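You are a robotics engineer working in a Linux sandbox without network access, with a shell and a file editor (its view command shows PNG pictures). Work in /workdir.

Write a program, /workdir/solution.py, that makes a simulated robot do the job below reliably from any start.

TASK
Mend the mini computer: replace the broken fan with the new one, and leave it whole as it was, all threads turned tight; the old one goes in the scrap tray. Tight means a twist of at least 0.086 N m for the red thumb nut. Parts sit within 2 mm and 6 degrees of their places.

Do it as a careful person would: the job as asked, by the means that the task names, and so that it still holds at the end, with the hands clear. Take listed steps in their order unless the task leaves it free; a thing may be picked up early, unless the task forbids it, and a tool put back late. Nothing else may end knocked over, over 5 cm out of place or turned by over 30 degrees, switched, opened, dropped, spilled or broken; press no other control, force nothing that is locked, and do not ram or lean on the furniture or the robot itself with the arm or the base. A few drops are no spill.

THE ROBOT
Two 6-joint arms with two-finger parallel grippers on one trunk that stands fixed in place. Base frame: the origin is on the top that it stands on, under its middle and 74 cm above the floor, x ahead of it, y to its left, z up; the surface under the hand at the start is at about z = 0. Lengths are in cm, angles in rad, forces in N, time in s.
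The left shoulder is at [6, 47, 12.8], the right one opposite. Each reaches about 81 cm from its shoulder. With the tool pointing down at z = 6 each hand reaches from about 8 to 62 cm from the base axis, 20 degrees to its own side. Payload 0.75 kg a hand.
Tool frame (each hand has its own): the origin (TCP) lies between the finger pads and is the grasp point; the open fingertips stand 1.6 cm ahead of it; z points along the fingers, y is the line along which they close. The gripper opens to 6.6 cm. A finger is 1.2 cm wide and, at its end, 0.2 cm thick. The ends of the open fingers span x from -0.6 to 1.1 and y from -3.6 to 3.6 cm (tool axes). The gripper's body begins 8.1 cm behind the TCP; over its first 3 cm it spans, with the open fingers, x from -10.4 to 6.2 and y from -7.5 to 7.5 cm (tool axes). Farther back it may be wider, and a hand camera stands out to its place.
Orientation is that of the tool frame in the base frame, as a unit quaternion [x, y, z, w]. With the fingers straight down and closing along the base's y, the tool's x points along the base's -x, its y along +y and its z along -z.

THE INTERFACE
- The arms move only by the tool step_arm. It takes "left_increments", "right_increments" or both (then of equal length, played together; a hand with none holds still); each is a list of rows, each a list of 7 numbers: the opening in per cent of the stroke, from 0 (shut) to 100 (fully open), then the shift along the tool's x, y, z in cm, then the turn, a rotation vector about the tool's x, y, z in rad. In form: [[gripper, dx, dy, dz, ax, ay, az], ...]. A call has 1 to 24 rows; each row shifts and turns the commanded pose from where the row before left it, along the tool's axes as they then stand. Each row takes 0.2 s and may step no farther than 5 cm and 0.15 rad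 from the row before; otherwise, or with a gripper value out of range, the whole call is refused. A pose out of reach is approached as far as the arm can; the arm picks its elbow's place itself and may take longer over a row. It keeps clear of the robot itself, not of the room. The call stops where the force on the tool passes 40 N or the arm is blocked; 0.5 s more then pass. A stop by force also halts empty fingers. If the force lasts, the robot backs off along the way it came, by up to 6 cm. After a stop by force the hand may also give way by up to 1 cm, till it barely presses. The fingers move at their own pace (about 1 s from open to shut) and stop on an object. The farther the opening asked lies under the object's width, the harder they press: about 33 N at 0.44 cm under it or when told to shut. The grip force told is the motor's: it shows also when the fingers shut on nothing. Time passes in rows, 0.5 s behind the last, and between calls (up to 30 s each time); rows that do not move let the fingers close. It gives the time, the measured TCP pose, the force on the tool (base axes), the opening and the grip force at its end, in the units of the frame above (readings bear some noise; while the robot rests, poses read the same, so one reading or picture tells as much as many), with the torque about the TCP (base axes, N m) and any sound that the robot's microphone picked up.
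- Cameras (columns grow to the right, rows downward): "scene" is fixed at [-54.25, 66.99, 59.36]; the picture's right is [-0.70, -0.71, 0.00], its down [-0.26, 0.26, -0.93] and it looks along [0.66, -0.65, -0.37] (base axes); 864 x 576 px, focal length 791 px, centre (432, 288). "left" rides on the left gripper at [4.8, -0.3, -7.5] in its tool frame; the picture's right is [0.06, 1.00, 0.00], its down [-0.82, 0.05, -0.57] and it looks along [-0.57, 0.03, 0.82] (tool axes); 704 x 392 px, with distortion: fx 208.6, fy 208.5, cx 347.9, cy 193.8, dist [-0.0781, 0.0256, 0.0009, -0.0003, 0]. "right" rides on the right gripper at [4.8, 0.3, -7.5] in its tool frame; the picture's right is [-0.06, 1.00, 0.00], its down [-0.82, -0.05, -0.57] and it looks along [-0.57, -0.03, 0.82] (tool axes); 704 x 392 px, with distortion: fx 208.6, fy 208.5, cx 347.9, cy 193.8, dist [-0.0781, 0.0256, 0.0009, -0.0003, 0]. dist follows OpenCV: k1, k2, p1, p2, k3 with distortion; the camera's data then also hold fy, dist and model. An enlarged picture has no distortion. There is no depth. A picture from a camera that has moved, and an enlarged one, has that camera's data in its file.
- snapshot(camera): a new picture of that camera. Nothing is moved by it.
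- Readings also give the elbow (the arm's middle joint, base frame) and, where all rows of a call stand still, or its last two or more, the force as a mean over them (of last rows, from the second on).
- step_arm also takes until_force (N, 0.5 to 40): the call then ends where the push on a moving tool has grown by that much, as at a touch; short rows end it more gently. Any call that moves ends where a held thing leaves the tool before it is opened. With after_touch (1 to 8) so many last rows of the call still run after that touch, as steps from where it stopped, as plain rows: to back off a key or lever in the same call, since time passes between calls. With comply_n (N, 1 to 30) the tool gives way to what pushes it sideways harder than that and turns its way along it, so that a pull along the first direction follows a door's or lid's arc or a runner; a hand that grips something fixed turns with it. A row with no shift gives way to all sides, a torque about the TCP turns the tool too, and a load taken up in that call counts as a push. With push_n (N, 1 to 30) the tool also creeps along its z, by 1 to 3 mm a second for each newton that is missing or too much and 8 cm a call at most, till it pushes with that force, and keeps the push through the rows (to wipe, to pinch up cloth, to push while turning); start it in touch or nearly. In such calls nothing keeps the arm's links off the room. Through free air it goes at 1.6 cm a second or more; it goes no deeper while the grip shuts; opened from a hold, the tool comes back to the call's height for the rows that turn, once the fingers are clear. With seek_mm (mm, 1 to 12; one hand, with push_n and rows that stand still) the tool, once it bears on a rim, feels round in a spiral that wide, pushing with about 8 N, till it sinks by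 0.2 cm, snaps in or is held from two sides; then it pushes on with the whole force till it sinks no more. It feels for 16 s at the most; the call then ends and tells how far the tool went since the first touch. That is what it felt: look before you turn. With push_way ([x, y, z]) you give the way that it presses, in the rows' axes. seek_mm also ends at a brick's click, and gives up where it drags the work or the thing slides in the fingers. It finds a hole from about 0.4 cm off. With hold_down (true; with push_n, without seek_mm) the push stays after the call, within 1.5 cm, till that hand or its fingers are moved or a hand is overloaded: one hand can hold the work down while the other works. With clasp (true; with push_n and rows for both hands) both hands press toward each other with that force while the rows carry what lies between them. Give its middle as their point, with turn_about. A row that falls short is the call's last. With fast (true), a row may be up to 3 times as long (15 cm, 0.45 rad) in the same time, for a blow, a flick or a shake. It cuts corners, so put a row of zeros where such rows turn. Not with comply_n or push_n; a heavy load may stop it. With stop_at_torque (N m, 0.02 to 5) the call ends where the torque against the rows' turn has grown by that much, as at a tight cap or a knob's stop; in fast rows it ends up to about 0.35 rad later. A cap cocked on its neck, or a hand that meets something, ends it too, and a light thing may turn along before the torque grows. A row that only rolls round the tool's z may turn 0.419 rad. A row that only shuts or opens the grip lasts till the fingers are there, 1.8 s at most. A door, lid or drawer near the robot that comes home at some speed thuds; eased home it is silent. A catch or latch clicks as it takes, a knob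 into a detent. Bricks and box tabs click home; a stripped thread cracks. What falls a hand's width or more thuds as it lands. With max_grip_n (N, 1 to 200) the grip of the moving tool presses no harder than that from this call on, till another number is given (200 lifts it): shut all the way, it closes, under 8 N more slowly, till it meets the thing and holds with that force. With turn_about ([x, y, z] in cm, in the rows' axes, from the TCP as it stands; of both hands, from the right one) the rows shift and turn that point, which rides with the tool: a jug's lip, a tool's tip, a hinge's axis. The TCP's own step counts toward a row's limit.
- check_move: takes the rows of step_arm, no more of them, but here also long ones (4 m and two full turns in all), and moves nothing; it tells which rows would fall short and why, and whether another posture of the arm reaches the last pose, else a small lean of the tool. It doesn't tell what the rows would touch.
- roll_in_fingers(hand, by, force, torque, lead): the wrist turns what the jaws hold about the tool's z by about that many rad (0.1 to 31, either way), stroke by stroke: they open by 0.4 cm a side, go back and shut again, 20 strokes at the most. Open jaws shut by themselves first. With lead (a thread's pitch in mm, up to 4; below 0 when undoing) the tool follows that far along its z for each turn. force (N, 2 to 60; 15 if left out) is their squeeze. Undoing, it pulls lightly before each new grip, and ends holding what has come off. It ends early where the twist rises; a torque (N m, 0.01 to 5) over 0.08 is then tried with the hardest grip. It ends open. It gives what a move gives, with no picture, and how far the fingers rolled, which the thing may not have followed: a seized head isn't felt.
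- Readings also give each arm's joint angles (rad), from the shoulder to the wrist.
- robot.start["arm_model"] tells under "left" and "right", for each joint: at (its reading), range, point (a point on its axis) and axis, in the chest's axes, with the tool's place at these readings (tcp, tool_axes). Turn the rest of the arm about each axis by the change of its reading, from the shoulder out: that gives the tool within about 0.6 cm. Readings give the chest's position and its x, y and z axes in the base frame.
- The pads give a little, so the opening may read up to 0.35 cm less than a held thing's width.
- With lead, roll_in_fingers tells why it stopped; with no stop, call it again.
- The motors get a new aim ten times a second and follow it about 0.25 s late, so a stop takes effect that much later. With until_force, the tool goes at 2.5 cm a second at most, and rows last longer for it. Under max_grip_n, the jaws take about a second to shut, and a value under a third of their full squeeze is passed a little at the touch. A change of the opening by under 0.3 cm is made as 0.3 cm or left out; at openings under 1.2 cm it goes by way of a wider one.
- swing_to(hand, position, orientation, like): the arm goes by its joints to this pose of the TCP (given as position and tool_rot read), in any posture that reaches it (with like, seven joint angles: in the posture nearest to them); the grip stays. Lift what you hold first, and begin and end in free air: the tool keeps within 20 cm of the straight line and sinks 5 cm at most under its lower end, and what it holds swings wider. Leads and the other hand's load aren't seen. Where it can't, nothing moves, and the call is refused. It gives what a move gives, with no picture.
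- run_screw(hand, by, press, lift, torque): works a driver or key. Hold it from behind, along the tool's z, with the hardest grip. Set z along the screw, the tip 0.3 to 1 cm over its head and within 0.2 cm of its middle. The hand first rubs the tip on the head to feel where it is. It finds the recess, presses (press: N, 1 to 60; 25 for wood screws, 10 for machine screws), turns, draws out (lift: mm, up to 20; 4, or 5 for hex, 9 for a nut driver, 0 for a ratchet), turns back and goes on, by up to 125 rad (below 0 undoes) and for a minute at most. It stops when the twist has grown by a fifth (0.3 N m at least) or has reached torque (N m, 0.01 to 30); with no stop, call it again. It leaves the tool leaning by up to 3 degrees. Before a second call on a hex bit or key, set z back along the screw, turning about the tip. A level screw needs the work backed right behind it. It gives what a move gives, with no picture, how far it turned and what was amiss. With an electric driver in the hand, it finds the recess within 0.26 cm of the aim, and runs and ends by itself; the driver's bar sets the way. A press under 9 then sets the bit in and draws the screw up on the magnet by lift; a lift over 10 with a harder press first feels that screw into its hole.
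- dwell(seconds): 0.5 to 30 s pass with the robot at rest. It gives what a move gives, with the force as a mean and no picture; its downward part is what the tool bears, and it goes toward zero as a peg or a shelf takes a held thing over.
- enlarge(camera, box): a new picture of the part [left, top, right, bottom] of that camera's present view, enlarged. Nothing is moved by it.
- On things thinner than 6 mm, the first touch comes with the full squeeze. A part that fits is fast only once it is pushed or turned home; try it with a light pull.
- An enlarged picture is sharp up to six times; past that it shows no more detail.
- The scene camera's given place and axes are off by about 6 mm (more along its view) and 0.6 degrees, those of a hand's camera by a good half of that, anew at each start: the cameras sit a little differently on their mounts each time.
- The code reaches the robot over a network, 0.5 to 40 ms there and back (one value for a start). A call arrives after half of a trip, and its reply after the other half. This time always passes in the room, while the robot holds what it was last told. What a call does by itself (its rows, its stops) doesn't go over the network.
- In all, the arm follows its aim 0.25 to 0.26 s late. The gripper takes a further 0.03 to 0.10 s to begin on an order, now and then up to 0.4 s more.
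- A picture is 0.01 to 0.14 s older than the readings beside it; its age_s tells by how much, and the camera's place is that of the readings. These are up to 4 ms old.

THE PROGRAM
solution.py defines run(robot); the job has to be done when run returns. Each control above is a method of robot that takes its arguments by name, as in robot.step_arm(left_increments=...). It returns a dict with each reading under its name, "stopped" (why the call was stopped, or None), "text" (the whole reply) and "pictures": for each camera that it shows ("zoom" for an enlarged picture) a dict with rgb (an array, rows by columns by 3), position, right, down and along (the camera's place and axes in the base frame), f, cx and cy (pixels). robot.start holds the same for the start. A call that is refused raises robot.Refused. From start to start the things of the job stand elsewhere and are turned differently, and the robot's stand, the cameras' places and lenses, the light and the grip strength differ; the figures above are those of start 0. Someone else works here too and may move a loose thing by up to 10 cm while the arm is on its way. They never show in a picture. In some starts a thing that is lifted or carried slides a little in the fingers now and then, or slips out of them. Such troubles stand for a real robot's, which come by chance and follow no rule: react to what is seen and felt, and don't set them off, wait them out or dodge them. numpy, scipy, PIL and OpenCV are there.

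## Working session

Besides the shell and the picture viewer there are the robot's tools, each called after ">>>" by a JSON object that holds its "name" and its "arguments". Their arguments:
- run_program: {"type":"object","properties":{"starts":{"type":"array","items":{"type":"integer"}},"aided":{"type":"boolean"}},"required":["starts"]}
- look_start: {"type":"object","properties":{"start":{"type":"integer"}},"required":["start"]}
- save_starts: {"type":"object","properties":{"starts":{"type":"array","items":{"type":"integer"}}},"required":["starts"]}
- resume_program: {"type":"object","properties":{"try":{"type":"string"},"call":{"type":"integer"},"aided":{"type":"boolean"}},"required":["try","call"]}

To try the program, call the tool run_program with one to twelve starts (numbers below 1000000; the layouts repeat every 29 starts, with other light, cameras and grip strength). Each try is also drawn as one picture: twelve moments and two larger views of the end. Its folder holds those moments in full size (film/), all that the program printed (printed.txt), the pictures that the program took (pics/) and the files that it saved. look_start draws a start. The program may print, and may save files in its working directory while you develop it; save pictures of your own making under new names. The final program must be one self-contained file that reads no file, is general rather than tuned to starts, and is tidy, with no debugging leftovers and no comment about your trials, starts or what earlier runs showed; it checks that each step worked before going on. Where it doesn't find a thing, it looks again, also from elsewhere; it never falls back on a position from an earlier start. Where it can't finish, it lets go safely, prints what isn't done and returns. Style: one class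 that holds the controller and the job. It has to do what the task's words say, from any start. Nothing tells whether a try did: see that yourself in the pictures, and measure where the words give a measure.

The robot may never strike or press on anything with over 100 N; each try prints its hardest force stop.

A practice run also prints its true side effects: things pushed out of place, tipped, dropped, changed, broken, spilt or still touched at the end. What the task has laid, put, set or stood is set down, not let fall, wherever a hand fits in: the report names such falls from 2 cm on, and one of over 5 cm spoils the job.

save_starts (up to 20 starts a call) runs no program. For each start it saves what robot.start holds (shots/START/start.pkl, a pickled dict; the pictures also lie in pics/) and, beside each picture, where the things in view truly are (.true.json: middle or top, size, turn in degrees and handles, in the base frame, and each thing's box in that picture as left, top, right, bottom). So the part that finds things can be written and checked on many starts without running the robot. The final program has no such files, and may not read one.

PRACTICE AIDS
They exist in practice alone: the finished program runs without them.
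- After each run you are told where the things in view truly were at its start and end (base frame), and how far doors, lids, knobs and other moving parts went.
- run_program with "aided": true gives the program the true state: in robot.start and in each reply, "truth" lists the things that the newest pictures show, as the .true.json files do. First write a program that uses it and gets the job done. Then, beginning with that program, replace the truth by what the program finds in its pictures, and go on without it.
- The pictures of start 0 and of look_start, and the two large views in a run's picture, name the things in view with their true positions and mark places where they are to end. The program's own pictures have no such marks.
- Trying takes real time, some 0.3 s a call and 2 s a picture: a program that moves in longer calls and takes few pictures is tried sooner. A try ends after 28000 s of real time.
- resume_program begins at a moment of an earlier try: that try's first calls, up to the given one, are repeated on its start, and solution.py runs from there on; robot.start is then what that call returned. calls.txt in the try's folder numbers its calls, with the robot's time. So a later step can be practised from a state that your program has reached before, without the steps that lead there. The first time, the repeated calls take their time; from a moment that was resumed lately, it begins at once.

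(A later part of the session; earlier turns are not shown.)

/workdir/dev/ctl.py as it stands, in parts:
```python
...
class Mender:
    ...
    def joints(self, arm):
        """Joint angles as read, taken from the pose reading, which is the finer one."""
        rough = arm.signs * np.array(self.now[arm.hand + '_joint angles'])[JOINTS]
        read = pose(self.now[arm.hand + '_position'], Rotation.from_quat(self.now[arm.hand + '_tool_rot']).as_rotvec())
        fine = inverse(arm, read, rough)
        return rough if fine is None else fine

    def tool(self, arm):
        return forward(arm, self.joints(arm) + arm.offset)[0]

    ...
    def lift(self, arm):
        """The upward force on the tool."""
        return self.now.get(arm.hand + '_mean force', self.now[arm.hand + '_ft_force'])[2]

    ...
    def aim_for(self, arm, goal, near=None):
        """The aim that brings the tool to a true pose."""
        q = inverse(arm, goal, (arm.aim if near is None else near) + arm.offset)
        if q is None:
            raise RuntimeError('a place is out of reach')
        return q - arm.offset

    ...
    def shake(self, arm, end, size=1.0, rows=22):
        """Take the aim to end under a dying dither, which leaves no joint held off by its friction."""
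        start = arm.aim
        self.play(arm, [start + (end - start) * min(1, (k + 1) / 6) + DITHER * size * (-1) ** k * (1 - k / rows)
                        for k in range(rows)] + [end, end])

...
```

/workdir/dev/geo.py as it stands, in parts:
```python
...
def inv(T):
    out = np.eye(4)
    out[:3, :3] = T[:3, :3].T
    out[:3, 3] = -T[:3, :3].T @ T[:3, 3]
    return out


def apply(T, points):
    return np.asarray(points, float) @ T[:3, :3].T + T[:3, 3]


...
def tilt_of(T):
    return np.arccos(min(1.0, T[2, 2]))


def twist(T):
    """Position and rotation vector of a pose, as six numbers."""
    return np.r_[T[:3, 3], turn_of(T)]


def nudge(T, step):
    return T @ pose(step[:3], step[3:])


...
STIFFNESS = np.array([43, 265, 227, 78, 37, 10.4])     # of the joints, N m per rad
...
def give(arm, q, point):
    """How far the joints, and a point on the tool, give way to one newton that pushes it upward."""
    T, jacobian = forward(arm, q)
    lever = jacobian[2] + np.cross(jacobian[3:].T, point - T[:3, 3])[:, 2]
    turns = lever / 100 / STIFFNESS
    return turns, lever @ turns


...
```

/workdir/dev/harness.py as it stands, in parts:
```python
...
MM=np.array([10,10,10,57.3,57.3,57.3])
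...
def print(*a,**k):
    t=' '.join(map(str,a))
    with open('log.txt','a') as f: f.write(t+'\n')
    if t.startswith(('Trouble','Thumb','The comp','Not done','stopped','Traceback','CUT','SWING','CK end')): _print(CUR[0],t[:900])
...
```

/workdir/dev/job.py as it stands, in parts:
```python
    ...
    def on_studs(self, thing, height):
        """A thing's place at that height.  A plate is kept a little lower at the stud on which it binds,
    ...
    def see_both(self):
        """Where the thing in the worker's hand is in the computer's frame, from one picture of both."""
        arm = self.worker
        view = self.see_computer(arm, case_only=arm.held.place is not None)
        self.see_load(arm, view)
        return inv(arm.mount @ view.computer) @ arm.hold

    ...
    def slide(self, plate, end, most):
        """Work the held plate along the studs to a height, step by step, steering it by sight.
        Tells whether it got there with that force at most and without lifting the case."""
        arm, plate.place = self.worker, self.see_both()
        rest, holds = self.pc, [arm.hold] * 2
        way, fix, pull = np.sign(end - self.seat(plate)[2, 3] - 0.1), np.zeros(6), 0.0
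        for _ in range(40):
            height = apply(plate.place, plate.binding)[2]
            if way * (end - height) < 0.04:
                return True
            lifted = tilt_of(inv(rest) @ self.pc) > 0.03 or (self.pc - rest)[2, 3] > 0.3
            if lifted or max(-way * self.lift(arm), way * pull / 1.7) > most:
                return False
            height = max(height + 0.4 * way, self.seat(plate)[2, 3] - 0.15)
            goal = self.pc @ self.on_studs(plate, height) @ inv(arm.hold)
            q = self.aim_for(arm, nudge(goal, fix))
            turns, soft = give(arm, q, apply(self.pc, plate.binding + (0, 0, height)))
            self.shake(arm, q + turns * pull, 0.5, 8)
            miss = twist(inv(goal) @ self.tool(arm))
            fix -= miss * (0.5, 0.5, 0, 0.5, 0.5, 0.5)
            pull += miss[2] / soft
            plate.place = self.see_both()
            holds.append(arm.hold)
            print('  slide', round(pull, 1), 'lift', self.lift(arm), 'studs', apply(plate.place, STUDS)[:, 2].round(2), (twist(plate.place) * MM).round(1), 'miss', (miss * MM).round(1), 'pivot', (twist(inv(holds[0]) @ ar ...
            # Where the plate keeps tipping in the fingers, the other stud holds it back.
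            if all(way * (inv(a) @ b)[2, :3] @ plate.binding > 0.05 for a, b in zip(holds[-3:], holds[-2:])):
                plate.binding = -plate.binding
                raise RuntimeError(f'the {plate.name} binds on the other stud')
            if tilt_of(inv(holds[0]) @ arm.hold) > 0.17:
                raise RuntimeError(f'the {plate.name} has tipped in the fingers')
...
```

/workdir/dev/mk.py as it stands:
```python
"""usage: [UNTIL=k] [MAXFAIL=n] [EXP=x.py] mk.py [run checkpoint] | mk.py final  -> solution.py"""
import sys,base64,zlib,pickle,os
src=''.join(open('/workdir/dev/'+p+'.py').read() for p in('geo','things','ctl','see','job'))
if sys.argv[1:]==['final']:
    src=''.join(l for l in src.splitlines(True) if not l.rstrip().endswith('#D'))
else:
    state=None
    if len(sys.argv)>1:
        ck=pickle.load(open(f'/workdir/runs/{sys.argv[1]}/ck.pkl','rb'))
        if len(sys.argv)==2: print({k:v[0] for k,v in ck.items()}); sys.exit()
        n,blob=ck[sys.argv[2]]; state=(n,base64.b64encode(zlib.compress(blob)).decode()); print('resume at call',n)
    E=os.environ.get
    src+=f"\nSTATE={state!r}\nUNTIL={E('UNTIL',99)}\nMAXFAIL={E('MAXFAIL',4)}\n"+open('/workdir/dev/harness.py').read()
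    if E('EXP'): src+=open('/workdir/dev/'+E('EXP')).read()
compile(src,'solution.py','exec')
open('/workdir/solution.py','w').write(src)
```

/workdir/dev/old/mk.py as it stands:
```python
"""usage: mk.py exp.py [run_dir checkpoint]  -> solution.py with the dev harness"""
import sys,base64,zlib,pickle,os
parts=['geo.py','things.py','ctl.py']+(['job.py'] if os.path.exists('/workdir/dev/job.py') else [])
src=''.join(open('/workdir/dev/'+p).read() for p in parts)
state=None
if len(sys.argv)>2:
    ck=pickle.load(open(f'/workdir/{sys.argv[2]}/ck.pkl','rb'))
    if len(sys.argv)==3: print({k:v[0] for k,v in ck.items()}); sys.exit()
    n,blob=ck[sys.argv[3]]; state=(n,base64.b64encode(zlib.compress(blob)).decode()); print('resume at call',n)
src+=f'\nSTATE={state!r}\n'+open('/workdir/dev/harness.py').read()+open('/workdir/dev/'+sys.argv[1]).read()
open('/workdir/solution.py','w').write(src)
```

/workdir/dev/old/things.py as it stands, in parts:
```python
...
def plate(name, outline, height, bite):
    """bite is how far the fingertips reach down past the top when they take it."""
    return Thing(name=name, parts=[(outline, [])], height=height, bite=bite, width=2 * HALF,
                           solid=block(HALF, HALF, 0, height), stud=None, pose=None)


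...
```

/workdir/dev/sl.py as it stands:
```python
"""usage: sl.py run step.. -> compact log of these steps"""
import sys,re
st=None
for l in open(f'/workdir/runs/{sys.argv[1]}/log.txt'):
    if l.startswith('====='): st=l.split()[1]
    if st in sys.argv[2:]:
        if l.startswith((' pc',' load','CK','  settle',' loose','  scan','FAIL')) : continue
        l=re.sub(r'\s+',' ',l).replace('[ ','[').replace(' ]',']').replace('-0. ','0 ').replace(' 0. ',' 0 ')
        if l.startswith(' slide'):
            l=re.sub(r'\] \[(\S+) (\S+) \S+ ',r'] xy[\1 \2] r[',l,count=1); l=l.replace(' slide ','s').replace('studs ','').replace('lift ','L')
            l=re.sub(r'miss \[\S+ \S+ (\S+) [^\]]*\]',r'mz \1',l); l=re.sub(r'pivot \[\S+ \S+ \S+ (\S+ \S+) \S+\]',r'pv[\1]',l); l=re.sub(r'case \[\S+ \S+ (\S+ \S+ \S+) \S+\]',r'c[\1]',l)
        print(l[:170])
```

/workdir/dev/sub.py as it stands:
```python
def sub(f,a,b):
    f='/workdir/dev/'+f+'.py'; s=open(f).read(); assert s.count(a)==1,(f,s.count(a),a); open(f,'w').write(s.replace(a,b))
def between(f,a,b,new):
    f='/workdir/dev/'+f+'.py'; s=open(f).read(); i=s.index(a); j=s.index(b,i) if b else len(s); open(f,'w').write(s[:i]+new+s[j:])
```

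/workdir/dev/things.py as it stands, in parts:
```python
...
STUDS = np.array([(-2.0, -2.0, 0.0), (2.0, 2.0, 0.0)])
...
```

```bash
cd /workdir; python3 dev/sl.py 034_start4 4 5 | cut -c1-150
```

```text
===== 4 take off the filter 
 plan [1.8 -4.8 4.] spin -0.0 roll -0.5 gap 1.02 fixed 1.02 pull 28.0 0.0 0.71 
 plate 63 0.95 [0. 0 -0.1 -0.1 0.1 -0.] 
 plate 65 0.95 [-0.1 0 -0.2 -0.1 0 0.] 
 shut 4.9 33.1 [-12.5 -0.8 18.1] 
s3.4 L-4.3 [6.69 6.72] xy[0 0.1] r[0.2 -0.2 0.] mz 4.1 pv[0 0] c[0 -0.2 0.1] 
s6.8 L-7.4 [6.69 6.74] xy[-0.2 0] r[0.4 -0.4 0.2] mz 4.1 pv[0.2 -0.1] c[0 -0.1 0.1] 
 press [-0.15 0.18 0.37] [-1.9, -2.4, 9.7] 8.91 
 press [-0.15 0.19 0.35] [-0.8, -2.5, 14.9] 14.55 
 press [-0.18 0.13 0.35] [0.4, 4.8, 17.2] 18.03 
 press [-0.22 0.05 0.32] [0.8, 5.5, 22.9] 22.97 
 press [-0.22 0.01 0.31] [1.0, 5.2, 29.8] 30.23 
 press [-0.22 0.01 0.31] [-0.4, 2.3, 32.9] 33.75 
s3.5 L-0.4 [6.7 6.72] xy[-0.1 0.1] r[0.1 -0.1 0.1] mz 4.2 pv[-0.1 0] c[0 -0.1 -0.1] 
s6.9 L-2.7 [6.71 6.75] xy[-0.1 0.1] r[0.3 -0.3 0.1] mz 4.1 pv[-0.1 0] c[0 0 -0.1] 
s10.2 L-3.0 [6.73 6.78] xy[-0.2 0] r[0.4 -0.4 0.] mz 3.9 pv[-0.2 0.1] c[0 0 -0.1] 
s13.1 L-3.9 [6.81 6.86] xy[-0.1 0.2] r[0.4 -0.4 0.] mz 3.5 pv[-0.3 0.1] c[-0.2 0 -0.1] 
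s15.2 L-7.9 [6.94 7.04] xy[0.1 0.1] r[0.9 -0.5 -0.1] mz 2.5 pv[-0.1 0] c[-0.1 -0.1 -0.1] 
s17.6 L-11.1 [7.06 7.2] xy[0.2 0.4] r[0.9 -1.2 0.1] mz 2.9 pv[-0.2 0] c[-0.2 0 0] 
s17.5 L-10.8 [7.45 7.62] xy[0.1 0.4] r[1.2 -1.3 0.1] mz -0.1 pv[-0.1 0] c[-0.1 -0.1 -0.1] 
s15.5 L-11.2 [8.07 8.08] xy[-0.3 0.1] r[1.7 1.6 -0.1] mz -2.4 pv[0.1 2.9] c[-0.1 -0.1 -0.1] 
s10.2 L-5.3 [9.2 8.21] xy[0.5 0.1] r[0.9 15.4 0.4] mz -6.5 pv[-0.5 20.] c[-0.3 -0.1 -0.1] 
Trouble: the dust filter binds on the other stud 
 plan [4.8 0 4.] spin -0.0 roll -0.5 gap 0.76 fixed 0.76 pull 31.7 1.57 0.86 
 plate 93 0.85 [0. 0.4 20.4 0.5 15. -0.7] 
 plate 95 0.87 [0.1 0.4 20.3 0.7 15. -0.7] 
 shut 4.87 32.4 [19.8 -0.5 17.9] 
s2.5 L-1.3 [8.44 8.23] xy[0.2 -0.7] r[-1.3 1.7 0.1] mz 3.7 pv[0.1 0.4] c[0.3 0.2 0] 
s5.1 L-4.2 [8.44 8.24] xy[0 -0.1] r[-1.5 1.5 0.1] mz 3.8 pv[0.1 0.5] c[0.3 0.2 0] 
s7.5 L-4.2 [8.43 8.25] xy[-0.1 0] r[-1.5 1.1 -0.3] mz 3.6 pv[0.1 0.4] c[0.5 0.4 0] 
s10.4 L-1.6 [8.4 8.26] xy[-0.1 -0.1] r[-0.9 1. -0.1] mz 4.3 pv[0.2 0.4] c[0.2 0.1 0] 
s11.7 L-6.7 [8.54 8.28] xy[-0.4 -0.1] r[-2.2 1.5 -0.7] mz 1.9 pv[0.1 0.4] c[1.7 1.2 -0.2] 
s14.8 L-3.4 [8.48 8.43] xy[0.2 0] r[0.1 0.7 -0.6] mz 4.7 pv[0.2 0.2] c[0.2 0 0] 
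 press [0.2 0.12 0.36] [-0.7, -1.8, 9.2] 8.88 
 press [0.16 0.02 0.35] [1.0, 1.9, 13.7] 12.88 
 press [0.13 -0.06 0.35] [2.4, 4.9, 19.6] 18.52 
 press [0.09 -0.12 0.34] [1.7, 4.8, 24.3] 23.7 
 press [0.08 -0.16 0.32] [3.4, 4.9, 29.3] 30.23 
 press [0.07 -0.18 0.33] [2.0, 2.6, 33.8] 32.95 
s2.4 L-4.5 [8.67 8.5] xy[-0.6 -0.8] r[-1.2 1.2 0.] mz 3.5 pv[-0.1 0.1] c[-0.2 0 0.1] 
s4.9 L-6.7 [8.74 8.51] xy[-0.1 -0.3] r[-1.7 1.6 0.4] mz 3.8 pv[0 0.1] c[-0.3 0.3 -0.2] 
s7.6 L-2.8 [8.67 8.52] xy[-0.5 -0.6] r[-1.1 1.1 -0.2] mz 4. pv[-0.1 0.1] c[-0.3 0 0.] 
s9.7 L-6.5 [8.74 8.57] xy[-0.4 -0.4] r[-1.3 1.1 0.1] mz 3. pv[-0.1 0.1] c[0.1 0.2 0] 
s3.6 L-0.8 [9.97 9.95] xy[2.2 3.1] r[-0.1 0.1 0.2] mz -9.1 pv[0.1 0.2] c[-0.4 0.3 0] 
 down [1.1 3.1 -0.4 0.7 0.1 0.2] 9.61 
===== 5 scrap the broken fan 
 plan [1.8 -4.8 4.] spin 0.2 roll 0 gap 0.92 fixed 0.92 pull 28.0 3.14 2.45 
 plate 124 0.97 [0. 0.1 -0.1 0.2 -0.2 0.] 
 plate 126 0.99 [-0.2 0.2 -0.2 0.1 -0.3 -0.] 
 shut 4.9 33.1 [19. 0.1 20.4] 
 press [0.3 0.12 0.31] [1.5, 0.9, 8.9] 8.94 
 press [0.22 0.02 0.31] [1.1, 1.8, 14.3] 13.57 
 press [0.07 -0.06 0.31] [2.2, 3.9, 18.7] 19.63 
 press [0.11 -0.11 0.3] [-0.8, -1.1, 26.2] 26.43 
 press [0.05 -0.11 0.3] [1.1, 0.9, 33.0] 32.38 
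s3.5 L0.4 [5.19 5.2] xy[-0.1 0.2] r[0 -0.2 0.1] mz 4.2 pv[0 -0.1] c[-0.1 0.1 -0.1] 
s6.9 L0.2 [5.18 5.22] xy[-0.3 0.2] r[0.4 -0.2 0.] mz 4. pv[0 -0.2] c[-0.1 0.1 -0.1] 
s10.2 L-4.0 [5.18 5.27] xy[-0.2 0.2] r[0.7 -0.7 -0.] mz 4. pv[0. -0.2] c[-0.2 0 0] 
s13.4 L-11.6 [5.18 5.27] xy[-0.3 0.3] r[0.7 -0.6 0.2] mz 3.9 pv[0 -0.2] c[-0.1 0.1 -0.2] 
s16.1 L-14.4 [5.25 5.33] xy[-0.3 -0.1] r[0.6 -0.5 -0.1] mz 3.3 pv[0 -0.2] c[0 0. -0.2] 
s19.2 L-15.2 [5.28 5.35] xy[-0.2 0] r[0.5 -0.5 -0.1] mz 3.7 pv[0.1 -0.2] c[0 0.1 -0.2] 
s22.1 L-19.0 [5.35 5.45] xy[-0.4 0] r[0.7 -0.7 -0.1] mz 3.5 pv[0.1 -0.3] c[-0.2 0 -0.1] 
s24.4 L-19.5 [5.49 5.54] xy[0.2 0.2] r[0.5 -0.3 0.1] mz 2.8 pv[0 -0.2] c[-0.1 0.2 -0.4] 
s26.4 L-13.8 [5.63 5.75] xy[-0.1 0] r[1. -0.8 -0.3] mz 2.5 pv[0.1 -0.3] c[-0.1 0 -0.1] 
s29.6 L-20.2 [5.66 5.79] xy[0 0.2] r[1. -0.9 0.] mz 3.8 pv[0.1 -0.3] c[-0.2 0 -0.1] 
s32.4 L-20.2 [5.71 5.85] xy[0.2 0.3] r[1. -1. -0.1] mz 3.5 pv[0.1 -0.3] c[-0.1 0.1 -0.1] 
s35.6 L-20.1 [5.74 5.89] xy[0.3 0.5] r[1.1 -1. 0.1] mz 3.9 pv[0.1 -0.3] c[-0.2 0.1 -0.2] 
s38.8 L-22.5 [5.77 5.94] xy[0.2 0.5] r[1.3 -1.2 -0.] mz 3.8 pv[0.2 -0.3] c[-0.4 0 -0.1] 
s40.4 L-23.7 [5.97 6.12] xy[0.4 0.7] r[1.1 -1.1 0.1] mz 2. pv[0.1 -0.3] c[-0.3 0.1 -0.2] 
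s43.2 L-23.7 [6.05 6.2] xy[0.7 0.8] r[1.1 -1. 0.2] mz 3.3 pv[0.2 -0.3] c[-0.4 0.1 -0.3] 
s45.1 L-23.6 [6.2 6.35] xy[0.6 0.7] r[1.3 -0.8 -0.] mz 2.4 pv[0.2 0.1] c[-0.3 0 -0.3] 
s48.1 L-22.5 [6.24 6.41] xy[0.5 0.8] r[1.3 -1.2 0.2] mz 3.7 pv[0.2 0.1] c[-0.4 0 -0.2] 
s50.1 L-26.6 [6.37 6.51] xy[0.2 0.7] r[1.4 -0.6 0.1] mz 2.5 pv[0.3 0.8] c[-0.3 0 0] 
CUT stopped in row 7 (left hand): the arm was blocked; the commanded pose is now the measured one [] 
Trouble: the left arm stopped: stopped in row 7 (left hand): the arm was blocked; the commanded pose is now the measured one 
 plan [1.8 -4.8 4.] spin -0.0 roll -0.5 gap 1.06 fixed 1.06 pull 28.0 0.0 0.69 
 plate 166 0.96 [0.3 0.5 13.6 1.1 0.6 0.3] 
 plate 168 0.94 [0.2 0.6 13.5 1.1 0.5 0.4] 
 shut 4.9 32.5 [-12.9 -0.7 21.1] 
 press [-0.08 0.13 0.3] [-1.1, -2.1, 8.5] 8.28 
 press [-0.06 0.12 0.29] [1.7, 1.7, 13.8] 12.67 
 press [-0.11 0.04 0.27] [1.7, 3.0, 19.3] 19.03 
 press [-0.11 0.02 0.26] [0.1, 0.8, 25.5] 26.11 
 press [-0.11 -0.02 0.26] [0.4, 3.8, 31.1] 31.0 
s3.4 L-0.9 [6.53 6.65] xy[0.3 0.3] r[0.9 -0.8 0.1] mz 4.1 pv[0.1 -0.1] c[0 -0.1 0] 
s6.8 L-4.9 [6.54 6.69] xy[0.6 0.3] r[0.9 -1.2 -0.1] mz 4.1 pv[0 0] c[-0.1 0.1 0] 
s10.1 L-10.2 [6.55 6.7] xy[0.9 0.3] r[1.1 -1.1 -0.2] mz 4. pv[0 0] c[-0.1 0.1 0] 
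s13.7 L-9.1 [6.55 6.7] xy[0.7 0.4] r[1. -1.2 -0.1] mz 4.3 pv[0 -0.1] c[-0.4 0.2 0] 
s16.9 L-13.1 [6.56 6.72] xy[0.8 0.3] r[1.2 -1.2 -0.2] mz 3.9 pv[0 0] c[-0.3 0.1 0] 
s20.0 L-15.7 [6.58 6.75] xy[0.4 0.3] r[1.2 -1.2 0.1] mz 3.8 pv[0 0] c[-0.4 0 0.1] 
s22.5 L-17.9 [6.67 6.84] xy[0.2 0.2] r[1.2 -1.2 0.1] mz 3.1 pv[0.1 -0.1] c[-0.4 0.1 0] 
s24.4 L-19.9 [6.85 7.] xy[-0.1 0.3] r[1.1 -1.1 0.2] mz 2.3 pv[0.1 0] c[-0.4 0.1 0.1] 
s25.0 L-16.1 [7.16 7.32] xy[0.1 0.1] r[1.2 -1.1 -0.2] mz 0.7 pv[0.1 -0.1] c[-0.3 0 0] 
s27.8 L-22.3 [7.23 7.41] xy[0.2 0.1] r[1.2 -1.3 -0.1] mz 3.4 pv[0.1 -0.2] c[-0.5 0 0] 
s27.6 L-20.8 [7.63 7.78] xy[0.3 0.4] r[1.1 -1. -0.1] mz -0.2 pv[0.1 -0.2] c[-0.2 0 0.1] 
s29.0 L-19.6 [7.89 8.04] xy[0.3 0.2] r[1.1 -1. -0.] mz 1.6 pv[0.1 -0.2] c[-0.4 0 0.1] 
s31.3 L-20.2 [8.02 8.18] xy[0.4 0.2] r[1.1 -1.1 0.1] mz 2.8 pv[0.1 -0.2] c[-0.6 0 0.1] 
s32.9 L-20.0 [8.22 8.37] xy[0.4 0.2] r[1.1 -1.1 -0.1] mz 1.9 pv[0.1 -0.2] c[-0.4 0 0.1] 
s2.6 L-1.8 [12.12 12.06] xy[3.9 4.5] r[3.5 4.5 0.1] mz -37. pv[-0.6 9.1] c[-0.4 -0.2 0] 
 down [-0.2 2.4 2.4 0.6 -0.1 0.2] 1.4 
```

```bash
cd /workdir; python3 dev/sl.py 034_start19 1 5 | cut -c1-150
```

```text
===== 1 undo the first nut 
 nut [-0.004 -0.003 -0.023] 0.9 
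 shut 1.48 31.7 [-0.4 0.9 19.7] 
 nut [-0.005 -0.005 0.041] 0.93 
 shut 1.51 15.6 [-0.5 0.5 19.6] 
 nut [-0.005 -0.008 0.101] 0.88 
 shut 1.51 15.4 [-0.2 0.4 19.7] 
 nut [-0.004 -0.005 0.17] 0.91 
 shut 1.49 16.2 [-0.7 0.2 19.4] 
 nut [-0.006 -0.006 0.231] 0.94 
 shut 1.49 15.3 [-0.1 0.4 19.1] 
 nut [-0.008 -0.012 0.295] 0.86 
 shut 1.49 16.1 [-0.5 -0.2 18.8] 
 nut [-0.008 -0.009 0.359] 0.89 
 shut 1.49 12.6 [-0.6 0.1 18.3] 
 pull 0.57 -2.46 
 nut [-0.01 -0.013 0.385] 0.9 
 shut 1.48 15.2 [-0.8 0.2 19.5] 
CUT stopped in row 6 (left hand): the held thing left the tool; the commanded pose is now the measured one [] 
Trouble: the left arm stopped: stopped in row 6 (left hand): the held thing left the tool; the commanded pose is now the measured one 
 nut [0 -0.005 0.394] 0.94 
 shut 1.46 32.0 [-0.2 -0.3 20.9] 
 pull 0.78 -2.49 
 down [-2.5 -2. 1.4 -0.7 0.5 -0.2] 2.06 
===== 5 scrap the broken fan 
 plan [1.8 -4.8 4.] spin -0.0 roll 0 gap 0.84 fixed 0.84 pull 28.0 3.14 2.41 
 plate 101 1.0 [0. -0.1 0 0.3 -0.3 -0.] 
 plate 103 1.0 [-0.1 0 -0.1 0.2 -0.3 -0.] 
 shut 4.91 31.6 [20.5 0.2 20.1] 
 press [-0.09 0.15 0.27] [-0.5, -2.1, 8.9] 9.51 
 press [-0.04 0.07 0.28] [-0.2, 0.5, 14.1] 14.66 
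 press [-0.08 0.03 0.28] [-1.2, 0.8, 20.9] 20.62 
 press [-0.13 0.03 0.28] [-1.7, -1.1, 27.0] 27.62 
 press [-0.08 -0.02 0.28] [-0.8, -0.6, 33.0] 33.09 
s3.5 L-3.3 [5.18 5.23] xy[-0.1 -0.1] r[0.3 -0.5 -0.] mz 4.1 pv[0.1 0] c[0 0 0.1] 
s6.9 L-8.6 [5.17 5.24] xy[-0.3 -0.2] r[0.5 -0.5 -0.1] mz 4.1 pv[0.1 -0.1] c[0 -0.1 0.1] 
s10.2 L-9.4 [5.17 5.24] xy[-0.3 -0.2] r[0.5 -0.4 0.] mz 3.9 pv[0 0] c[0 0. 0] 
s13.4 L-14.7 [5.22 5.25] xy[-0.1 -0.1] r[0.3 -0.1 0.2] mz 3.7 pv[0 0] c[0.1 0.1 -0.2] 
s16.8 L-12.3 [5.21 5.27] xy[-0.3 -0.3] r[0.6 -0.3 -0.1] mz 4.1 pv[0 -0.1] c[-0.1 -0.1 0.1] 
s20.1 L-14.7 [5.22 5.3] xy[-0.3 -0.2] r[0.5 -0.7 -0.3] mz 3.9 pv[0.1 -0.1] c[-0.1 0 0.2] 
s22.5 L-18.4 [5.36 5.42] xy[-0.1 -0.1] r[0.4 -0.4 -0.1] mz 2.7 pv[0.1 -0.1] c[-0.1 0 0] 
s25.4 L-17.3 [5.43 5.51] xy[0. 0.1] r[0.6 -0.5 -0.] mz 3.4 pv[0.2 0] c[-0.2 0.1 0.1] 
s28.5 L-15.4 [5.48 5.57] xy[0.3 0.1] r[0.7 -0.6 -0.2] mz 3.7 pv[0.1 0] c[-0.2 -0.1 0] 
s31.7 L-17.5 [5.5 5.62] xy[0.4 0.2] r[0.8 -0.9 -0.1] mz 3.8 pv[0. -0.1] c[-0.2 0 0] 
s34.9 L-15.4 [5.52 5.67] xy[0.2 0.2] r[1. -1.1 -0.1] mz 3.8 pv[0 -0.1] c[-0.3 -0.2 0.2] 
s37.6 L-20.6 [5.59 5.72] xy[0.5 0.5] r[0.9 -0.9 0.] mz 3.2 pv[0.1 -0.1] c[0 0 -0.1] 
s40.2 L-20.1 [5.69 5.79] xy[0.5 0.6] r[0.8 -0.6 0.1] mz 3.2 pv[0.1 0.3] c[-0.2 0.1 0] 
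s43.6 L-19.9 [5.7 5.83] xy[0.5 0.6] r[1. -0.8 0.1] mz 4. pv[0.1 0.3] c[-0.2 0 0] 
s46.8 L-20.5 [5.71 5.87] xy[0.5 0.5] r[1.1 -1.1 0.1] mz 3.9 pv[0.1 0.4] c[-0.2 0 0.] 
CUT stopped in row 9 (left hand): the arm was blocked; the commanded pose is now the measured one [] 
Trouble: the left arm stopped: stopped in row 9 (left hand): the arm was blocked; the commanded pose is now the measured one 
 plan [1.8 -4.8 4.] spin -0.0 roll 0 gap 0.82 fixed 0.82 pull 28.0 3.14 2.4 
 plate 137 0.98 [0.6 0.6 6.1 1.4 -0.9 0.] 
 plate 139 0.99 [0.3 0.7 6. 1.2 -1. 0.1] 
 shut 4.93 32.2 [20.3 -0.8 19.8] 
 press [-0.16 0.2 0.26] [-1.0, 0.0, 9.7] 9.46 
 press [-0.05 0.09 0.29] [-0.3, 0.3, 14.6] 14.56 
 press [-0.08 0.05 0.29] [-1.2, -0.1, 20.9] 20.9 
 press [-0.01 -0.04 0.3] [0.5, 0.4, 26.9] 26.69 
 press [0.01 -0.09 0.31] [0.5, -1.7, 34.5] 34.17 
s3.4 L-2.6 [5.72 5.9] xy[0. 0] r[1.3 -1.2 0.1] mz 4. pv[-0.1 0] c[-0.1 -0.1 0.1] 
s6.7 L-7.5 [5.74 5.87] xy[0.1 -0.1] r[1. -0.9 0.] mz 3.9 pv[0 0] c[-0.1 0 0.] 
s10.1 L-7.2 [5.73 5.88] xy[-0.1 -0.2] r[1. -1.1 -0.2] mz 4.1 pv[-0.1 0] c[-0.2 0 0.2] 
s13.1 L-9.8 [5.77 5.94] xy[-0.6 -0.4] r[1.5 -0.9 -0.1] mz 3.5 pv[0.2 0.1] c[-0.1 -0.4 0.2] 
s16.1 L-16.7 [5.84 5.96] xy[-0.2 -0.2] r[0.9 -0.9 0.1] mz 3.5 pv[0.1 0] c[-0.2 -0.1 0] 
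s18.9 L-17.1 [5.9 6.02] xy[-0.2 -0.3] r[0.7 -1.1 -0.2] mz 3.4 pv[0. 0] c[-0.1 -0.1 0.1] 
s22.0 L-17.1 [5.94 6.08] xy[-0.2 -0.1] r[1. -0.9 0.] mz 3.6 pv[0.1 0.1] c[-0.1 -0.2 0] 
s24.8 L-13.1 [6. 6.14] xy[0.2 0] r[0.9 -1.1 -0.] mz 3.3 pv[0. 0] c[0. -0.1 -0.1] 
s27.3 L-19.6 [6.1 6.26] xy[-0.1 -0.1] r[1.1 -1.3 -0.1] mz 3.1 pv[0 0] c[-0.1 -0.2 0.1] 
s28.9 L-19.0 [6.31 6.47] xy[0.2 0.1] r[1.1 -1.2 -0.2] mz 1.9 pv[0.1 0] c[-0.1 -0.1 0.1] 
s30.4 L-19.0 [6.54 6.69] xy[0.2 0.1] r[1.2 -1. 0.1] mz 1.7 pv[0 0.] c[-0.1 -0.1 0] 
s32.0 L-19.7 [6.74 6.91] xy[0.1 0] r[1.2 -1.2 -0.3] mz 1.9 pv[0.1 0] c[-0.1 -0.2 0.1] 
s33.5 L-20.4 [6.99 7.14] xy[0.2 0] r[1. -1.2 -0.2] mz 1.8 pv[0 0.] c[-0.3 -0.1 0.1] 
s34.7 L-18.8 [7.23 7.37] xy[0.2 0.2] r[1. -1. 0.1] mz 1.5 pv[0.1 0] c[-0.1 -0.1 0.1] 
s36.9 L-21.9 [7.39 7.53] xy[0.5 0.2] r[1.1 -1. 0.] mz 2.7 pv[0.1 0] c[-0.3 -0.1 0] 
s39.1 L-20.0 [7.51 7.67] xy[0.4 0.1] r[1.2 -1.1 0.] mz 2.6 pv[0.1 0] c[-0.1 -0.2 0] 
s39.8 L-20.4 [7.83 7.99] xy[0.5 0.1] r[1.2 -1.2 -0.1] mz 0.9 pv[0 0] c[-0.3 -0.4 0.2] 
s40.3 L-20.4 [8.16 8.31] xy[0.7 -0.1] r[1.2 -0.9 0.1] mz 0.6 pv[0.1 0] c[-0.2 -0.3 0] 
s2.3 L-2.2 [13.06 13.76] xy[7.7 6.1] r[5.3 -4.7 0.4] mz -45.8 pv[0.1 1.4] c[-0.3 -0.3 0.2] 
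 down [-2.4 1.7 0.5 0.3 0.5 0.1] 5.09 
 shut 4.9 32.0 [3.4 0.5 19.9] 
 down [-3.2 1.8 0.6 0.3 0.6 -0.2] 5.59 
```

```bash
cd /workdir; mkdir -p dev/old/v34; cp dev/{geo,things,ctl,see,job}.py dev/old/v34/; python3 - <<'E'
exec(open('/workdir/dev/sub.py').read())
sub('job',"""        rest, holds = self.pc, [arm.hold] * 2
""","""        rest, first, tipped = self.pc, arm.hold, False
""")
between('job',"""            pull += miss[2] / soft
""","""        return False

    def lift_off""","""            print('  torques', ((arm.aim - self.joints(arm)) * STIFFNESS).round(1), 'lever', (turns * STIFFNESS).round(2), self.now[arm.hand + '_mean force'], self.now[arm.hand + '_wrist_torque'], 'fix', (fix * MM).round(1))  #D
            pull, before = min(pull + miss[2] / soft, 4.5 / soft), arm.hold
            plate.place = self.see_both()
            print('  slide', round(pull, 1), 'lift', self.lift(arm), 'studs', apply(plate.place, STUDS)[:, 2].round(2), (twist(plate.place) * MM).round(1), 'miss', (miss * MM).round(1), 'pivot', (twist(inv(first) @ arm.hold) * MM).round(1), 'case', (twist(inv(rest) @ self.pc) * MM).round(1))  #D
            # Where the plate keeps tipping in the fingers, the other stud holds it back.
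            if way * (inv(before) @ arm.hold)[2, :3] @ plate.binding > 0.05:
                if tipped:
                    plate.binding = -plate.binding
                    raise RuntimeError(f'the {plate.name} binds on the other stud')
                tipped, pull = True, np.clip(pull, -6, 6)
            elif tilt_of(inv(first) @ arm.hold) > 0.17:
                raise RuntimeError(f'the {plate.name} has tipped in the fingers')
""")
E
sed -i "s/'  scan','FAIL'/'  scan','  torques','  press','FAIL'/" dev/sl.py
python3 dev/sl.py 034_start4 7 | cut -c1-150; python3 dev/sl.py 034_start23 4 | tail -8| cut -c1-150; grep -A12 "^CUT" runs/034_start23/log.txt | cut -c1-150; grep -h "^ load" runs/034_start*/log.txt | awk '{gsub(/[\[\]]/," "); if ($4*$4+$5*$5+$6*$6>4) print}'
```

```text
===== 7 fit the filter 
 shut 4.9 32.4 [-11.9 -0.3 17.5] 
 dipped [[0.3, 0.1, -1.3], [0.4, 0.0, -1.4]] 2.9 
s-2.6 L-1.3 [8.78 8.65] xy[-0.1 0.2] r[-0.9 1. -0.2] mz -3.9 pv[0 0.1] c[0 0 0.1] 
s-5.2 L2.5 [8.78 8.65] xy[0 0.1] r[-1.1 0.8 0.1] mz -4. pv[0 0] c[0 0 0] 
s-7.8 L4.6 [8.8 8.65] xy[0 0.1] r[-1.2 1. -0.1] mz -3.9 pv[-0.1 0] c[0 0 0] 
s-10.2 L4.6 [8.77 8.61] xy[-0.1 0.3] r[-1.2 1.1 0.1] mz -3.6 pv[0 -0.1] c[0 0 0.1] 
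s-12.6 L8.2 [8.73 8.58] xy[-0.2 0.2] r[-0.9 1.2 -0.3] mz -3.7 pv[0.1 0] c[0 0 0.1] 
s-14.7 L12.0 [8.69 8.49] xy[-0.1 0.2] r[-1.4 1.5 0.1] mz -3.2 pv[0 0] c[-0.1 -0.1 0] 
s-12.0 L7.2 [8.16 7.64] xy[-0.7 0] r[-1.6 6. -0.2] mz 4.1 pv[0.1 4.3] c[0 0. 0.1] 
s-12.3 L12.4 [8.14 7.28] xy[-0.7 -0.2] r[-1.4 11. -0.7] mz -0.5 pv[-0.7 14.1] c[-0.3 0 0.1] 
Trouble: the dust filter binds on the other stud 
 plate 279 0.94 [-0.5 -0.3 10.3 -1.4 11.2 -0.7] 
 plate 281 0.93 [-0.5 -0.3 10.3 -1.4 11.2 -0.8] 
 shut 4.9 32.7 [-11.7 -0.8 17.6] 
s-2.5 L4.6 [8.07 8.22] xy[0. 0.3] r[1.2 -1. -0.2] mz -3. pv[0.2 -0.1] c[-0.1 0.1 0] 
s-5.8 L3.6 [8.07 8.23] xy[0.1 0.4] r[1.1 -1.2 0.1] mz -4.1 pv[0.1 0] c[0 0 0] 
s-9.1 L6.1 [8.06 8.25] xy[0 0.3] r[1.3 -1.4 0.2] mz -4. pv[0.2 -0.1] c[0 0.1 0] 
s-12.4 L8.0 [8.06 8.23] xy[0.1 0.4] r[1.1 -1.4 0.2] mz -4. pv[0.1 0] c[0 0 0.] 
s-15.0 L10.8 [7.97 8.15] xy[-0.1 0.1] r[1.1 -1.4 0.] mz -3.2 pv[0.1 0.1] c[0.1 0 0] 
s-16.9 L10.4 [7.8 7.97] xy[-0.1 0] r[1.3 -1.1 0.2] mz -2.3 pv[0.2 0.1] c[0 0.1 0.1] 
s-17.1 L10.9 [7.44 7.62] xy[-0.2 -0.2] r[0.8 -1.8 -0.1] mz -0.2 pv[0 -0.9] c[0 0 0.] 
s-16.6 L10.5 [6.99 7.19] xy[-0.2 -0.1] r[0 -2.9 0.] mz 0.7 pv[-0.1 -3.4] c[0 0.1 0] 
s-17.6 L13.6 [6.7 6.72] xy[-0.2 -0.2] r[-0.2 -0.4 0.1] mz -1.2 pv[-0.2 -3.7] c[0.2 0.1 0] 
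 plate 303 0.95 [0 -0.2 0.2 -0.2 -0.5 -0.] 
s19.2 L-13.0 [6.96 7.03] xy[0.1 0.2] r[0.6 -0.4 0.1] mz 2.3 pv[0 0.1] c[-0.1 0 -0.1] 
s20.5 L-12.7 [7.27 7.37] xy[0.6 0.7] r[1.1 -0.2 0.1] mz 1. pv[0. 0.1] c[-0.1 -0.1 -0.5] 
s20.7 L-13.5 [7.66 7.84] xy[0.5 0.3] r[1.3 -1.2 -0.3] mz 0.1 pv[0. 0] c[-0.1 0 -0.3] 
s20.8 L-11.5 [8.06 8.23] xy[0.1 0.2] r[1.1 -1.3 -0.2] mz 0.1 pv[-0.3 0] c[-0.2 -0.1 -0.1] 
s20.1 L-12.6 [8.48 8.66] xy[0.2 0.4] r[1.4 -1.1 -0.] mz -0.5 pv[-0.3 0] c[0.1 -0.1 -0.1] 
s7.0 L-2.3 [9.91 10.15] xy[-2.3 4.4] r[2.8 -0.6 -0.1] mz -10. pv[-0.3 0.1] c[-0.1 0 -0.1] 
CUT stopped in row 10 (left hand): the held thing left the tool; the commanded pose is now the measured one [] 
Trouble: the left arm stopped: stopped in row 10 (left hand): the held thing left the tool; the commanded pose is now the measured one 
CUT stopped in row 10 (left hand): the held thing left the tool; the commanded pose is now the measured one []
Trouble: the left arm stopped: stopped in row 10 (left hand): the held thing left the tool; the commanded pose is now the measured one
FAIL at call 275 play:571 < move:601 < cross:698 < travel:684 < lay:1083 < set_down:1106 < take_off:1404 < attempt:1509
CK f1 call 275 t 628.5 real 789
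  scan left 95 dust filter False [ 0.048 18.084  0.   ] 0.94
===== 5 scrap the broken fan
CK 5 call 281 t 637.6 real 796
  plan [-4.8  3.   4. ] spin 0.2 roll 0.5 gap 0.17 fixed 0.51 pull 21.6 1.57 0.15
 pc 96 1.0 [13.574 12.506  7.774] [-176.254    0.117]
 plate 97 0.99 [ 0.  -0.1  0.3 -0.1  0.1  0.1]
  settle 2 [ 1.5 -0.5  1.6  0.2  0.3  0.2]
 pc 98 0.88 [13.566 12.534  7.826] [-176.146    0.126]
 plate 99 0.99 [ 0.  -0.2  0.1 -0.1  0.   0. ]
 load 236 0.89  -0.1 -0.2 -2.  -4.1 -0.2  0.2 
 load 143 0.87   0.2  0.  -5.1  0.2 -1.6 -0.  
 load 91 0.93  -2.6 -0.1 -5.5 -0.6 17.1 -0.1 
 load 200 0.62  -2.5 -0.2 -4.  -0.7  9.3 -0.3 
 load 202 0.87   1.6  0.1  4.5  0.7 -9.2  0.2 
 load 277 0.9  -0.2  0.1  3.4 -0.8  9.8 -0.4 
```

```bash
cd /workdir; grep -n -B6 -A10 "^ load 200 0.62" runs/034_start*/log.txt | cut -c18-170; grep -h "^ load" runs/034_start*/log.txt | awk '{print int($3*20)/20}' | sort | uniq -c | tr '\n' ';'; echo; grep -h "^ pc" runs/034_start*/log.txt | awk '{print int($3*20)/20}' | sort | uniq -c| tr '\n' ';'; echo;  grep -h "^ loose" runs/034_start*/log.txt | awk '{print int($3*20)/20}' | sort | uniq -c| tr '\n' ';'; grep -h dipped runs/034_start*/log.txt | cut -c1-80; grep -h "settle" runs/034_start*/log.txt | awk '{print $2}' | sort -n | uniq -c | tr '\n' ';'
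```

```text
og.txt-379- load 196 0.94 [ 0.   0.  -0.   0.  -0.1 -0. ]
og.txt-380-  slide 31.3 lift -20.2 studs [8.02 8.18] [ 0.4  0.2 81.   1.1 -1.1  0.1] miss [-0.1  0.1  2.8  0.1  0.1 -0. ] pivot [ 0.   0.  -0.   0.1 -0.2
og.txt-381- pc 197 1.0 [33.782  4.649  7.78 ] [-95.986   0.185]
og.txt-382- load 198 0.95 [-0.  0.  0. -0. -0. -0.]
og.txt-383-  slide 32.9 lift -20.0 studs [8.22 8.37] [ 0.4  0.2 83.   1.1 -1.1 -0.1] miss [-0.3  0.   1.9  0.   0.   0.1] pivot [ 0.   0.   0.   0.1 -0.2
og.txt-384- pc 199 0.93 [33.817  4.649  7.783] [-95.913   0.12 ]
og.txt:385: load 200 0.62 [-2.5 -0.2 -4.  -0.7  9.3 -0.3]
og.txt-386-  slide 2.6 lift -1.8 studs [12.12 12.06] [  3.9   4.5 120.9   3.5   4.5   0.1] miss [ -5.    4.4 -37.   -2.9  -3.8  -0.1] pivot [-2.5 -0.2 -4
og.txt-387- loose 201 1.0 [-0.5 -1.3  2.1  0.5  0.2 -0.5]
og.txt-388- load 202 0.87 [ 1.6  0.1  4.5  0.7 -9.2  0.2]
og.txt-389-  settle 1 [ 1.6 -0.6  1.4  0.2  0.4  0. ]
og.txt-390-  down [-0.2  2.4  2.4  0.6 -0.1  0.2] 1.4
og.txt-391- loose 203 1.0 [ 1.   3.3  0.6  0.2 -0.1  0.1]
og.txt-392- loose 204 1.0 [ 0.4 -1.3 -0.2 -0.6  0.7  0.1]
og.txt-393-===== 6 fit the new fan
og.txt-394-CK 6 call 514 t 1240.3 real 1440
og.txt-395- loose 205 0.98 [-1.1 -0.  -0.2 -0.4 -0.2 -0.8]
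      1 0.6;      3 0.65;      2 0.7;      5 0.75;     12 0.8;     60 0.85;    124 0.9;    113 0.95;     17 1;
     15 0.8;     58 0.85;    144 0.9;    116 0.95;    161 1;
      1 0.7;      1 0.75;      1 0.8;      9 0.85;     17 0.9;     28 0.95;      9 1;  dipped [[-0.5, 0.1, -1.7], [-0.4, -0.0, -2.2]] -2.8
  dipped [[0.4, 0.7, -1.8], [0.4, 0.7, -2.2]] 4.7
  dipped [[-0.1, -0.6, -3.3], [-0.1, -0.6, -4.1]] 0.1
  dipped [[0.7, -0.4, -4.8]] -0.5
  dipped [[0.6, 0.4, -0.8]] 0.6
  dipped [[0.4, 0.3, -4.0]] 0.7
  dipped [[-0.1, -0.5, -2.5], [-0.1, -0.5, -2.9]] 5.9
  dipped [[-0.0, 0.2, -1.8], [-0.1, 0.3, -2.4]] 7.0
  dipped [[0.3, -0.6, -5.7], [0.3, -0.5, -6.3]] 0.1
  dipped [[-0.3, -0.1, -5.3]] 1.4
  dipped [[-0.4, 0.0, -4.9]] 0.9
  dipped [[-0.1, -0.3, -1.1], [-0.0, -0.3, -1.2]] 0.4
  dipped [[0.3, 0.1, -1.3], [0.4, 0.0, -1.4]] 2.9
  dipped [[0.6, 0.7, -4.3], [0.7, 0.6, -4.9]] 1.0
  dipped [[-0.5, -0.3, -3.6]] 0.8
  dipped [[1.5, -0.3, 0.0]] 0.5
  dipped [[-0.1, -0.0, -2.5]] 0.0
     52 1;     70 2;     28 3;     17 4;      2 5;      6 6;      1 8;      2 9;      1 12;      2 14;      1 16;
```

```bash
cd /workdir; python3 - <<'E'
exec(open('/workdir/dev/sub.py').read())
between('job',"""        arm, plate.place = self.worker, self.see_both()
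""","""    def lift_off""","""        arm, plate.place = self.worker, self.see_both()
        rest, first, tipped, seat = self.pc, arm.hold, False, self.seat(plate)[2, 3]
        way, fix, pull = np.sign(end - seat - 0.1), np.zeros(6), 0.0
        for _ in range(40):
            height = max(apply(plate.place, plate.binding)[2] + 0.4 * way, seat - 0.15)
            goal = self.pc @ self.on_studs(plate, height) @ inv(arm.hold)
            q = self.aim_for(arm, nudge(goal, fix))
            turns, soft = give(arm, q, apply(self.pc, plate.binding + (0, 0, height)))
            self.shake(arm, q + turns * pull, 0.5, 8)
            miss = twist(inv(goal) @ self.tool(arm))
            fix -= miss * (0.5, 0.5, 0, 0.5, 0.5, 0.5)
            print('  torques', ((arm.aim - self.joints(arm)) * STIFFNESS).round(1), 'lever', (turns * STIFFNESS).round(2), self.now[arm.hand + '_mean force'], self.now[arm.hand + '_wrist_torque'], 'fix', (fix * MM).round(1))  #D
            pull, before = min(pull + miss[2] / soft, 4.5 / soft), arm.hold
            plate.place = self.see_both()
            print('  slide', round(pull, 1), 'lift', self.lift(arm), 'studs', apply(plate.place, STUDS)[:, 2].round(2), (twist(plate.place) * MM).round(1), 'miss', (miss * MM).round(1), 'pivot', (twist(inv(first) @ arm.hold) * MM).round(1), 'case', (twist(inv(rest) @ self.pc) * MM).round(1))  #D
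            if way * (end - apply(plate.place, STUDS)[:, 2].min()) < 0.04:
                return True
            # Where the plate keeps tipping in the fingers, the other stud holds it back.
            if way * (inv(before) @ arm.hold)[2, :3] @ plate.binding > 0.05:
                if tipped:
                    plate.binding = -plate.binding
                    raise RuntimeError(f'the {plate.name} binds on the other stud')
                tipped, pull = True, np.clip(pull, -6, 6)
            elif tilt_of(inv(first) @ arm.hold) > 0.17:
                raise RuntimeError(f'the {plate.name} has tipped in the fingers')
            lifted = tilt_of(inv(rest) @ self.pc) > 0.03 or (self.pc - rest)[2, 3] > 0.3
            if lifted or max(-way * self.lift(arm), way * pull / 1.7) > most:
                break
        return False

""")
E
grep -n "'_mean force'" dev/*.py | head -3; MAXFAIL=6 python3 dev/mk.py
```

```text
dev/ctl.py:75:        return self.now.get(arm.hand + '_mean force', self.now[arm.hand + '_ft_force'])[2]
dev/job.py:205:            print('  torques', ((arm.aim - self.joints(arm)) * STIFFNESS).round(1), 'lever', (turns * STIFFNESS).round(2), self.now[arm.hand + '_mean force'], self.now[arm.hand + '_wrist_torque'], 'fix', (fix * MM).round(1))  #D
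```

>>> {"name": "run_program", "arguments": {"starts": [30,36,39,40,44,45,46,53,56,35,34,41]}}

```text
start 30: the simulator could not run this start; take another

start 36: the simulator could not run this start; take another

start 39: the simulator could not run this start; take another

start 40: the simulator could not run this start; take another

start 44: the simulator could not run this start; take another

start 45: the simulator could not run this start; take another

start 46: the simulator could not run this start; take another

start 53: the simulator could not run this start; take another

start 56: the simulator could not run this start; take another

start 35: the simulator could not run this start; take another

start 34: the simulator could not run this start; take another

start 41: the simulator could not run this start; take another
```

```bash
cd /workdir; ls runs | tail -5; python3 -c "
import ast;ast.parse(open('solution.py').read());print('ok')"; df -h /workdir | tail -1; du -sh runs; free -g | head -2
```

```text
035_start44
035_start45
035_start46
035_start53
035_start56
ok
/dev/vda        252G  4.8G   77G   6% /
3.3G	runs
               total        used        free      shared  buff/cache   available
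Mem:               3           0           3           0           0           3
```

>>> {"name": "look_start", "arguments": {"start": 30}}

```text
t: 0.0
left_position: [31.49, 31.38, 30.62]
left_tool_rot: [0.0, 1.0, 0.004, -0.007]
left_ft_force: [0.8, 0.0, 0.2]
left_wrist_torque: [-0.03, 0.03, 0.0]
left_gripper_width: 6.6
left_finger_force: 0.1
left_joint angles: [0.55, -0.159, 0.0, 1.487, 0.002, 1.831, 0.548]
left_elbow: [6.9, 46.4, 43.4]
right_position: [28.7, -1.53, 22.34]
right_tool_rot: [-0.004, 1.0, -0.01, -0.006]
right_ft_force: [0.5, -0.5, 0.2]
right_wrist_torque: [0.06, 0.01, 0.0]
right_gripper_width: 6.6
right_finger_force: 0.2
right_joint angles: [1.107, 0.639, 0.0, 0.627, 0.002, 1.899, 1.098]
right_elbow: [16.2, -26.7, 33.32]
chest position: [0.01, -0.0, 12.81]
chest axes: [[1.0, 0.0004, 0.0], [-0.0004, 1.0, 0.0], [0.0, 0.0, 1.0]]
pictures: runs/036_start30/pics/000_scene.png, runs/036_start30/pics/000_right.png, runs/036_start30/pics/000_left.png
```

```bash
cd /workdir; ls -la runs/035_start44; cat runs/035_start44/* 2>/dev/null | head -20; du -sh runs/034_start4/* | sort -h | tail -5
```

```text
total 104
drwxr-xr-x  4 agent agent  4096 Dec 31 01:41 .
drwxr-xr-x 72 agent agent  4096 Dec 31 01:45 ..
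drwxr-xr-x  2 agent agent  4096 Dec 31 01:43 .link
-rw-r--r--  1 agent agent  2489 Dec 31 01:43 log.txt
drwxr-xr-x  2 agent agent  4096 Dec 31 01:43 pics
-rw-r--r--  1 agent agent     0 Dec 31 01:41 printed.txt
-rw-r--r--  1 agent agent 82770 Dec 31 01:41 solution.py
===== 0 find the things
CK 0 call 0 t 0.0 real 0
  scan scene 1 pc False [28.34  8.36  0.  ] 0.86
mount right [ 4.96  0.32 -7.19] [ 0.11  0.16 -0.32] 1.0
  tracking 0.3339191564147627
 pc 3 0.96 [28.541  9.738  8.023] [-47.898   2.443]
  offsets [-0.41  0.63 -1.27  1.11  2.73 -0.41] 0.04
 pc 4 0.93 [27.823  8.956  7.786] [-48.704   0.178]
  offsets [-0.71  0.2  -0.53  1.87  2.6   3.31] 0.15
 pc 5 0.98 [27.653  8.762  7.788] [-45.12    0.257]
  offsets [-0.75  0.12 -0.39  1.97  2.47  3.97] 0.22
 pc 6 0.94 [27.715  8.815  7.814] [-44.502   0.301]
  offsets [-0.75  0.09 -0.33  1.95  2.52  4.  ] 0.24
 pc 7 0.99 [27.733  8.777  7.833] [-44.512   0.328]
  offsets [-0.71  0.41 -0.92  1.89  2.83  3.99] 0.3
 pc 8 0.92 [27.688  8.874  7.837] [-44.396   0.493]
  offsets [-0.72  0.31 -0.71  1.9   2.64  4.  ] 0.38
 pc 9 0.96 [27.843  9.006  7.835] [-44.731   0.316]
  offsets [-0.71 -0.16  0.16  1.79  2.19  3.64] 0.48
mount left [ 5.11 -0.03 -7.64] [ 0.16 -0.29  0.47] 0.9833333333333333
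1.4M	runs/034_start4/film.png
2.0M	runs/034_start4/ck.pkl
3.2M	runs/034_start4/film
99M	runs/034_start4/pics
150M	runs/034_start4/views.pkl
```

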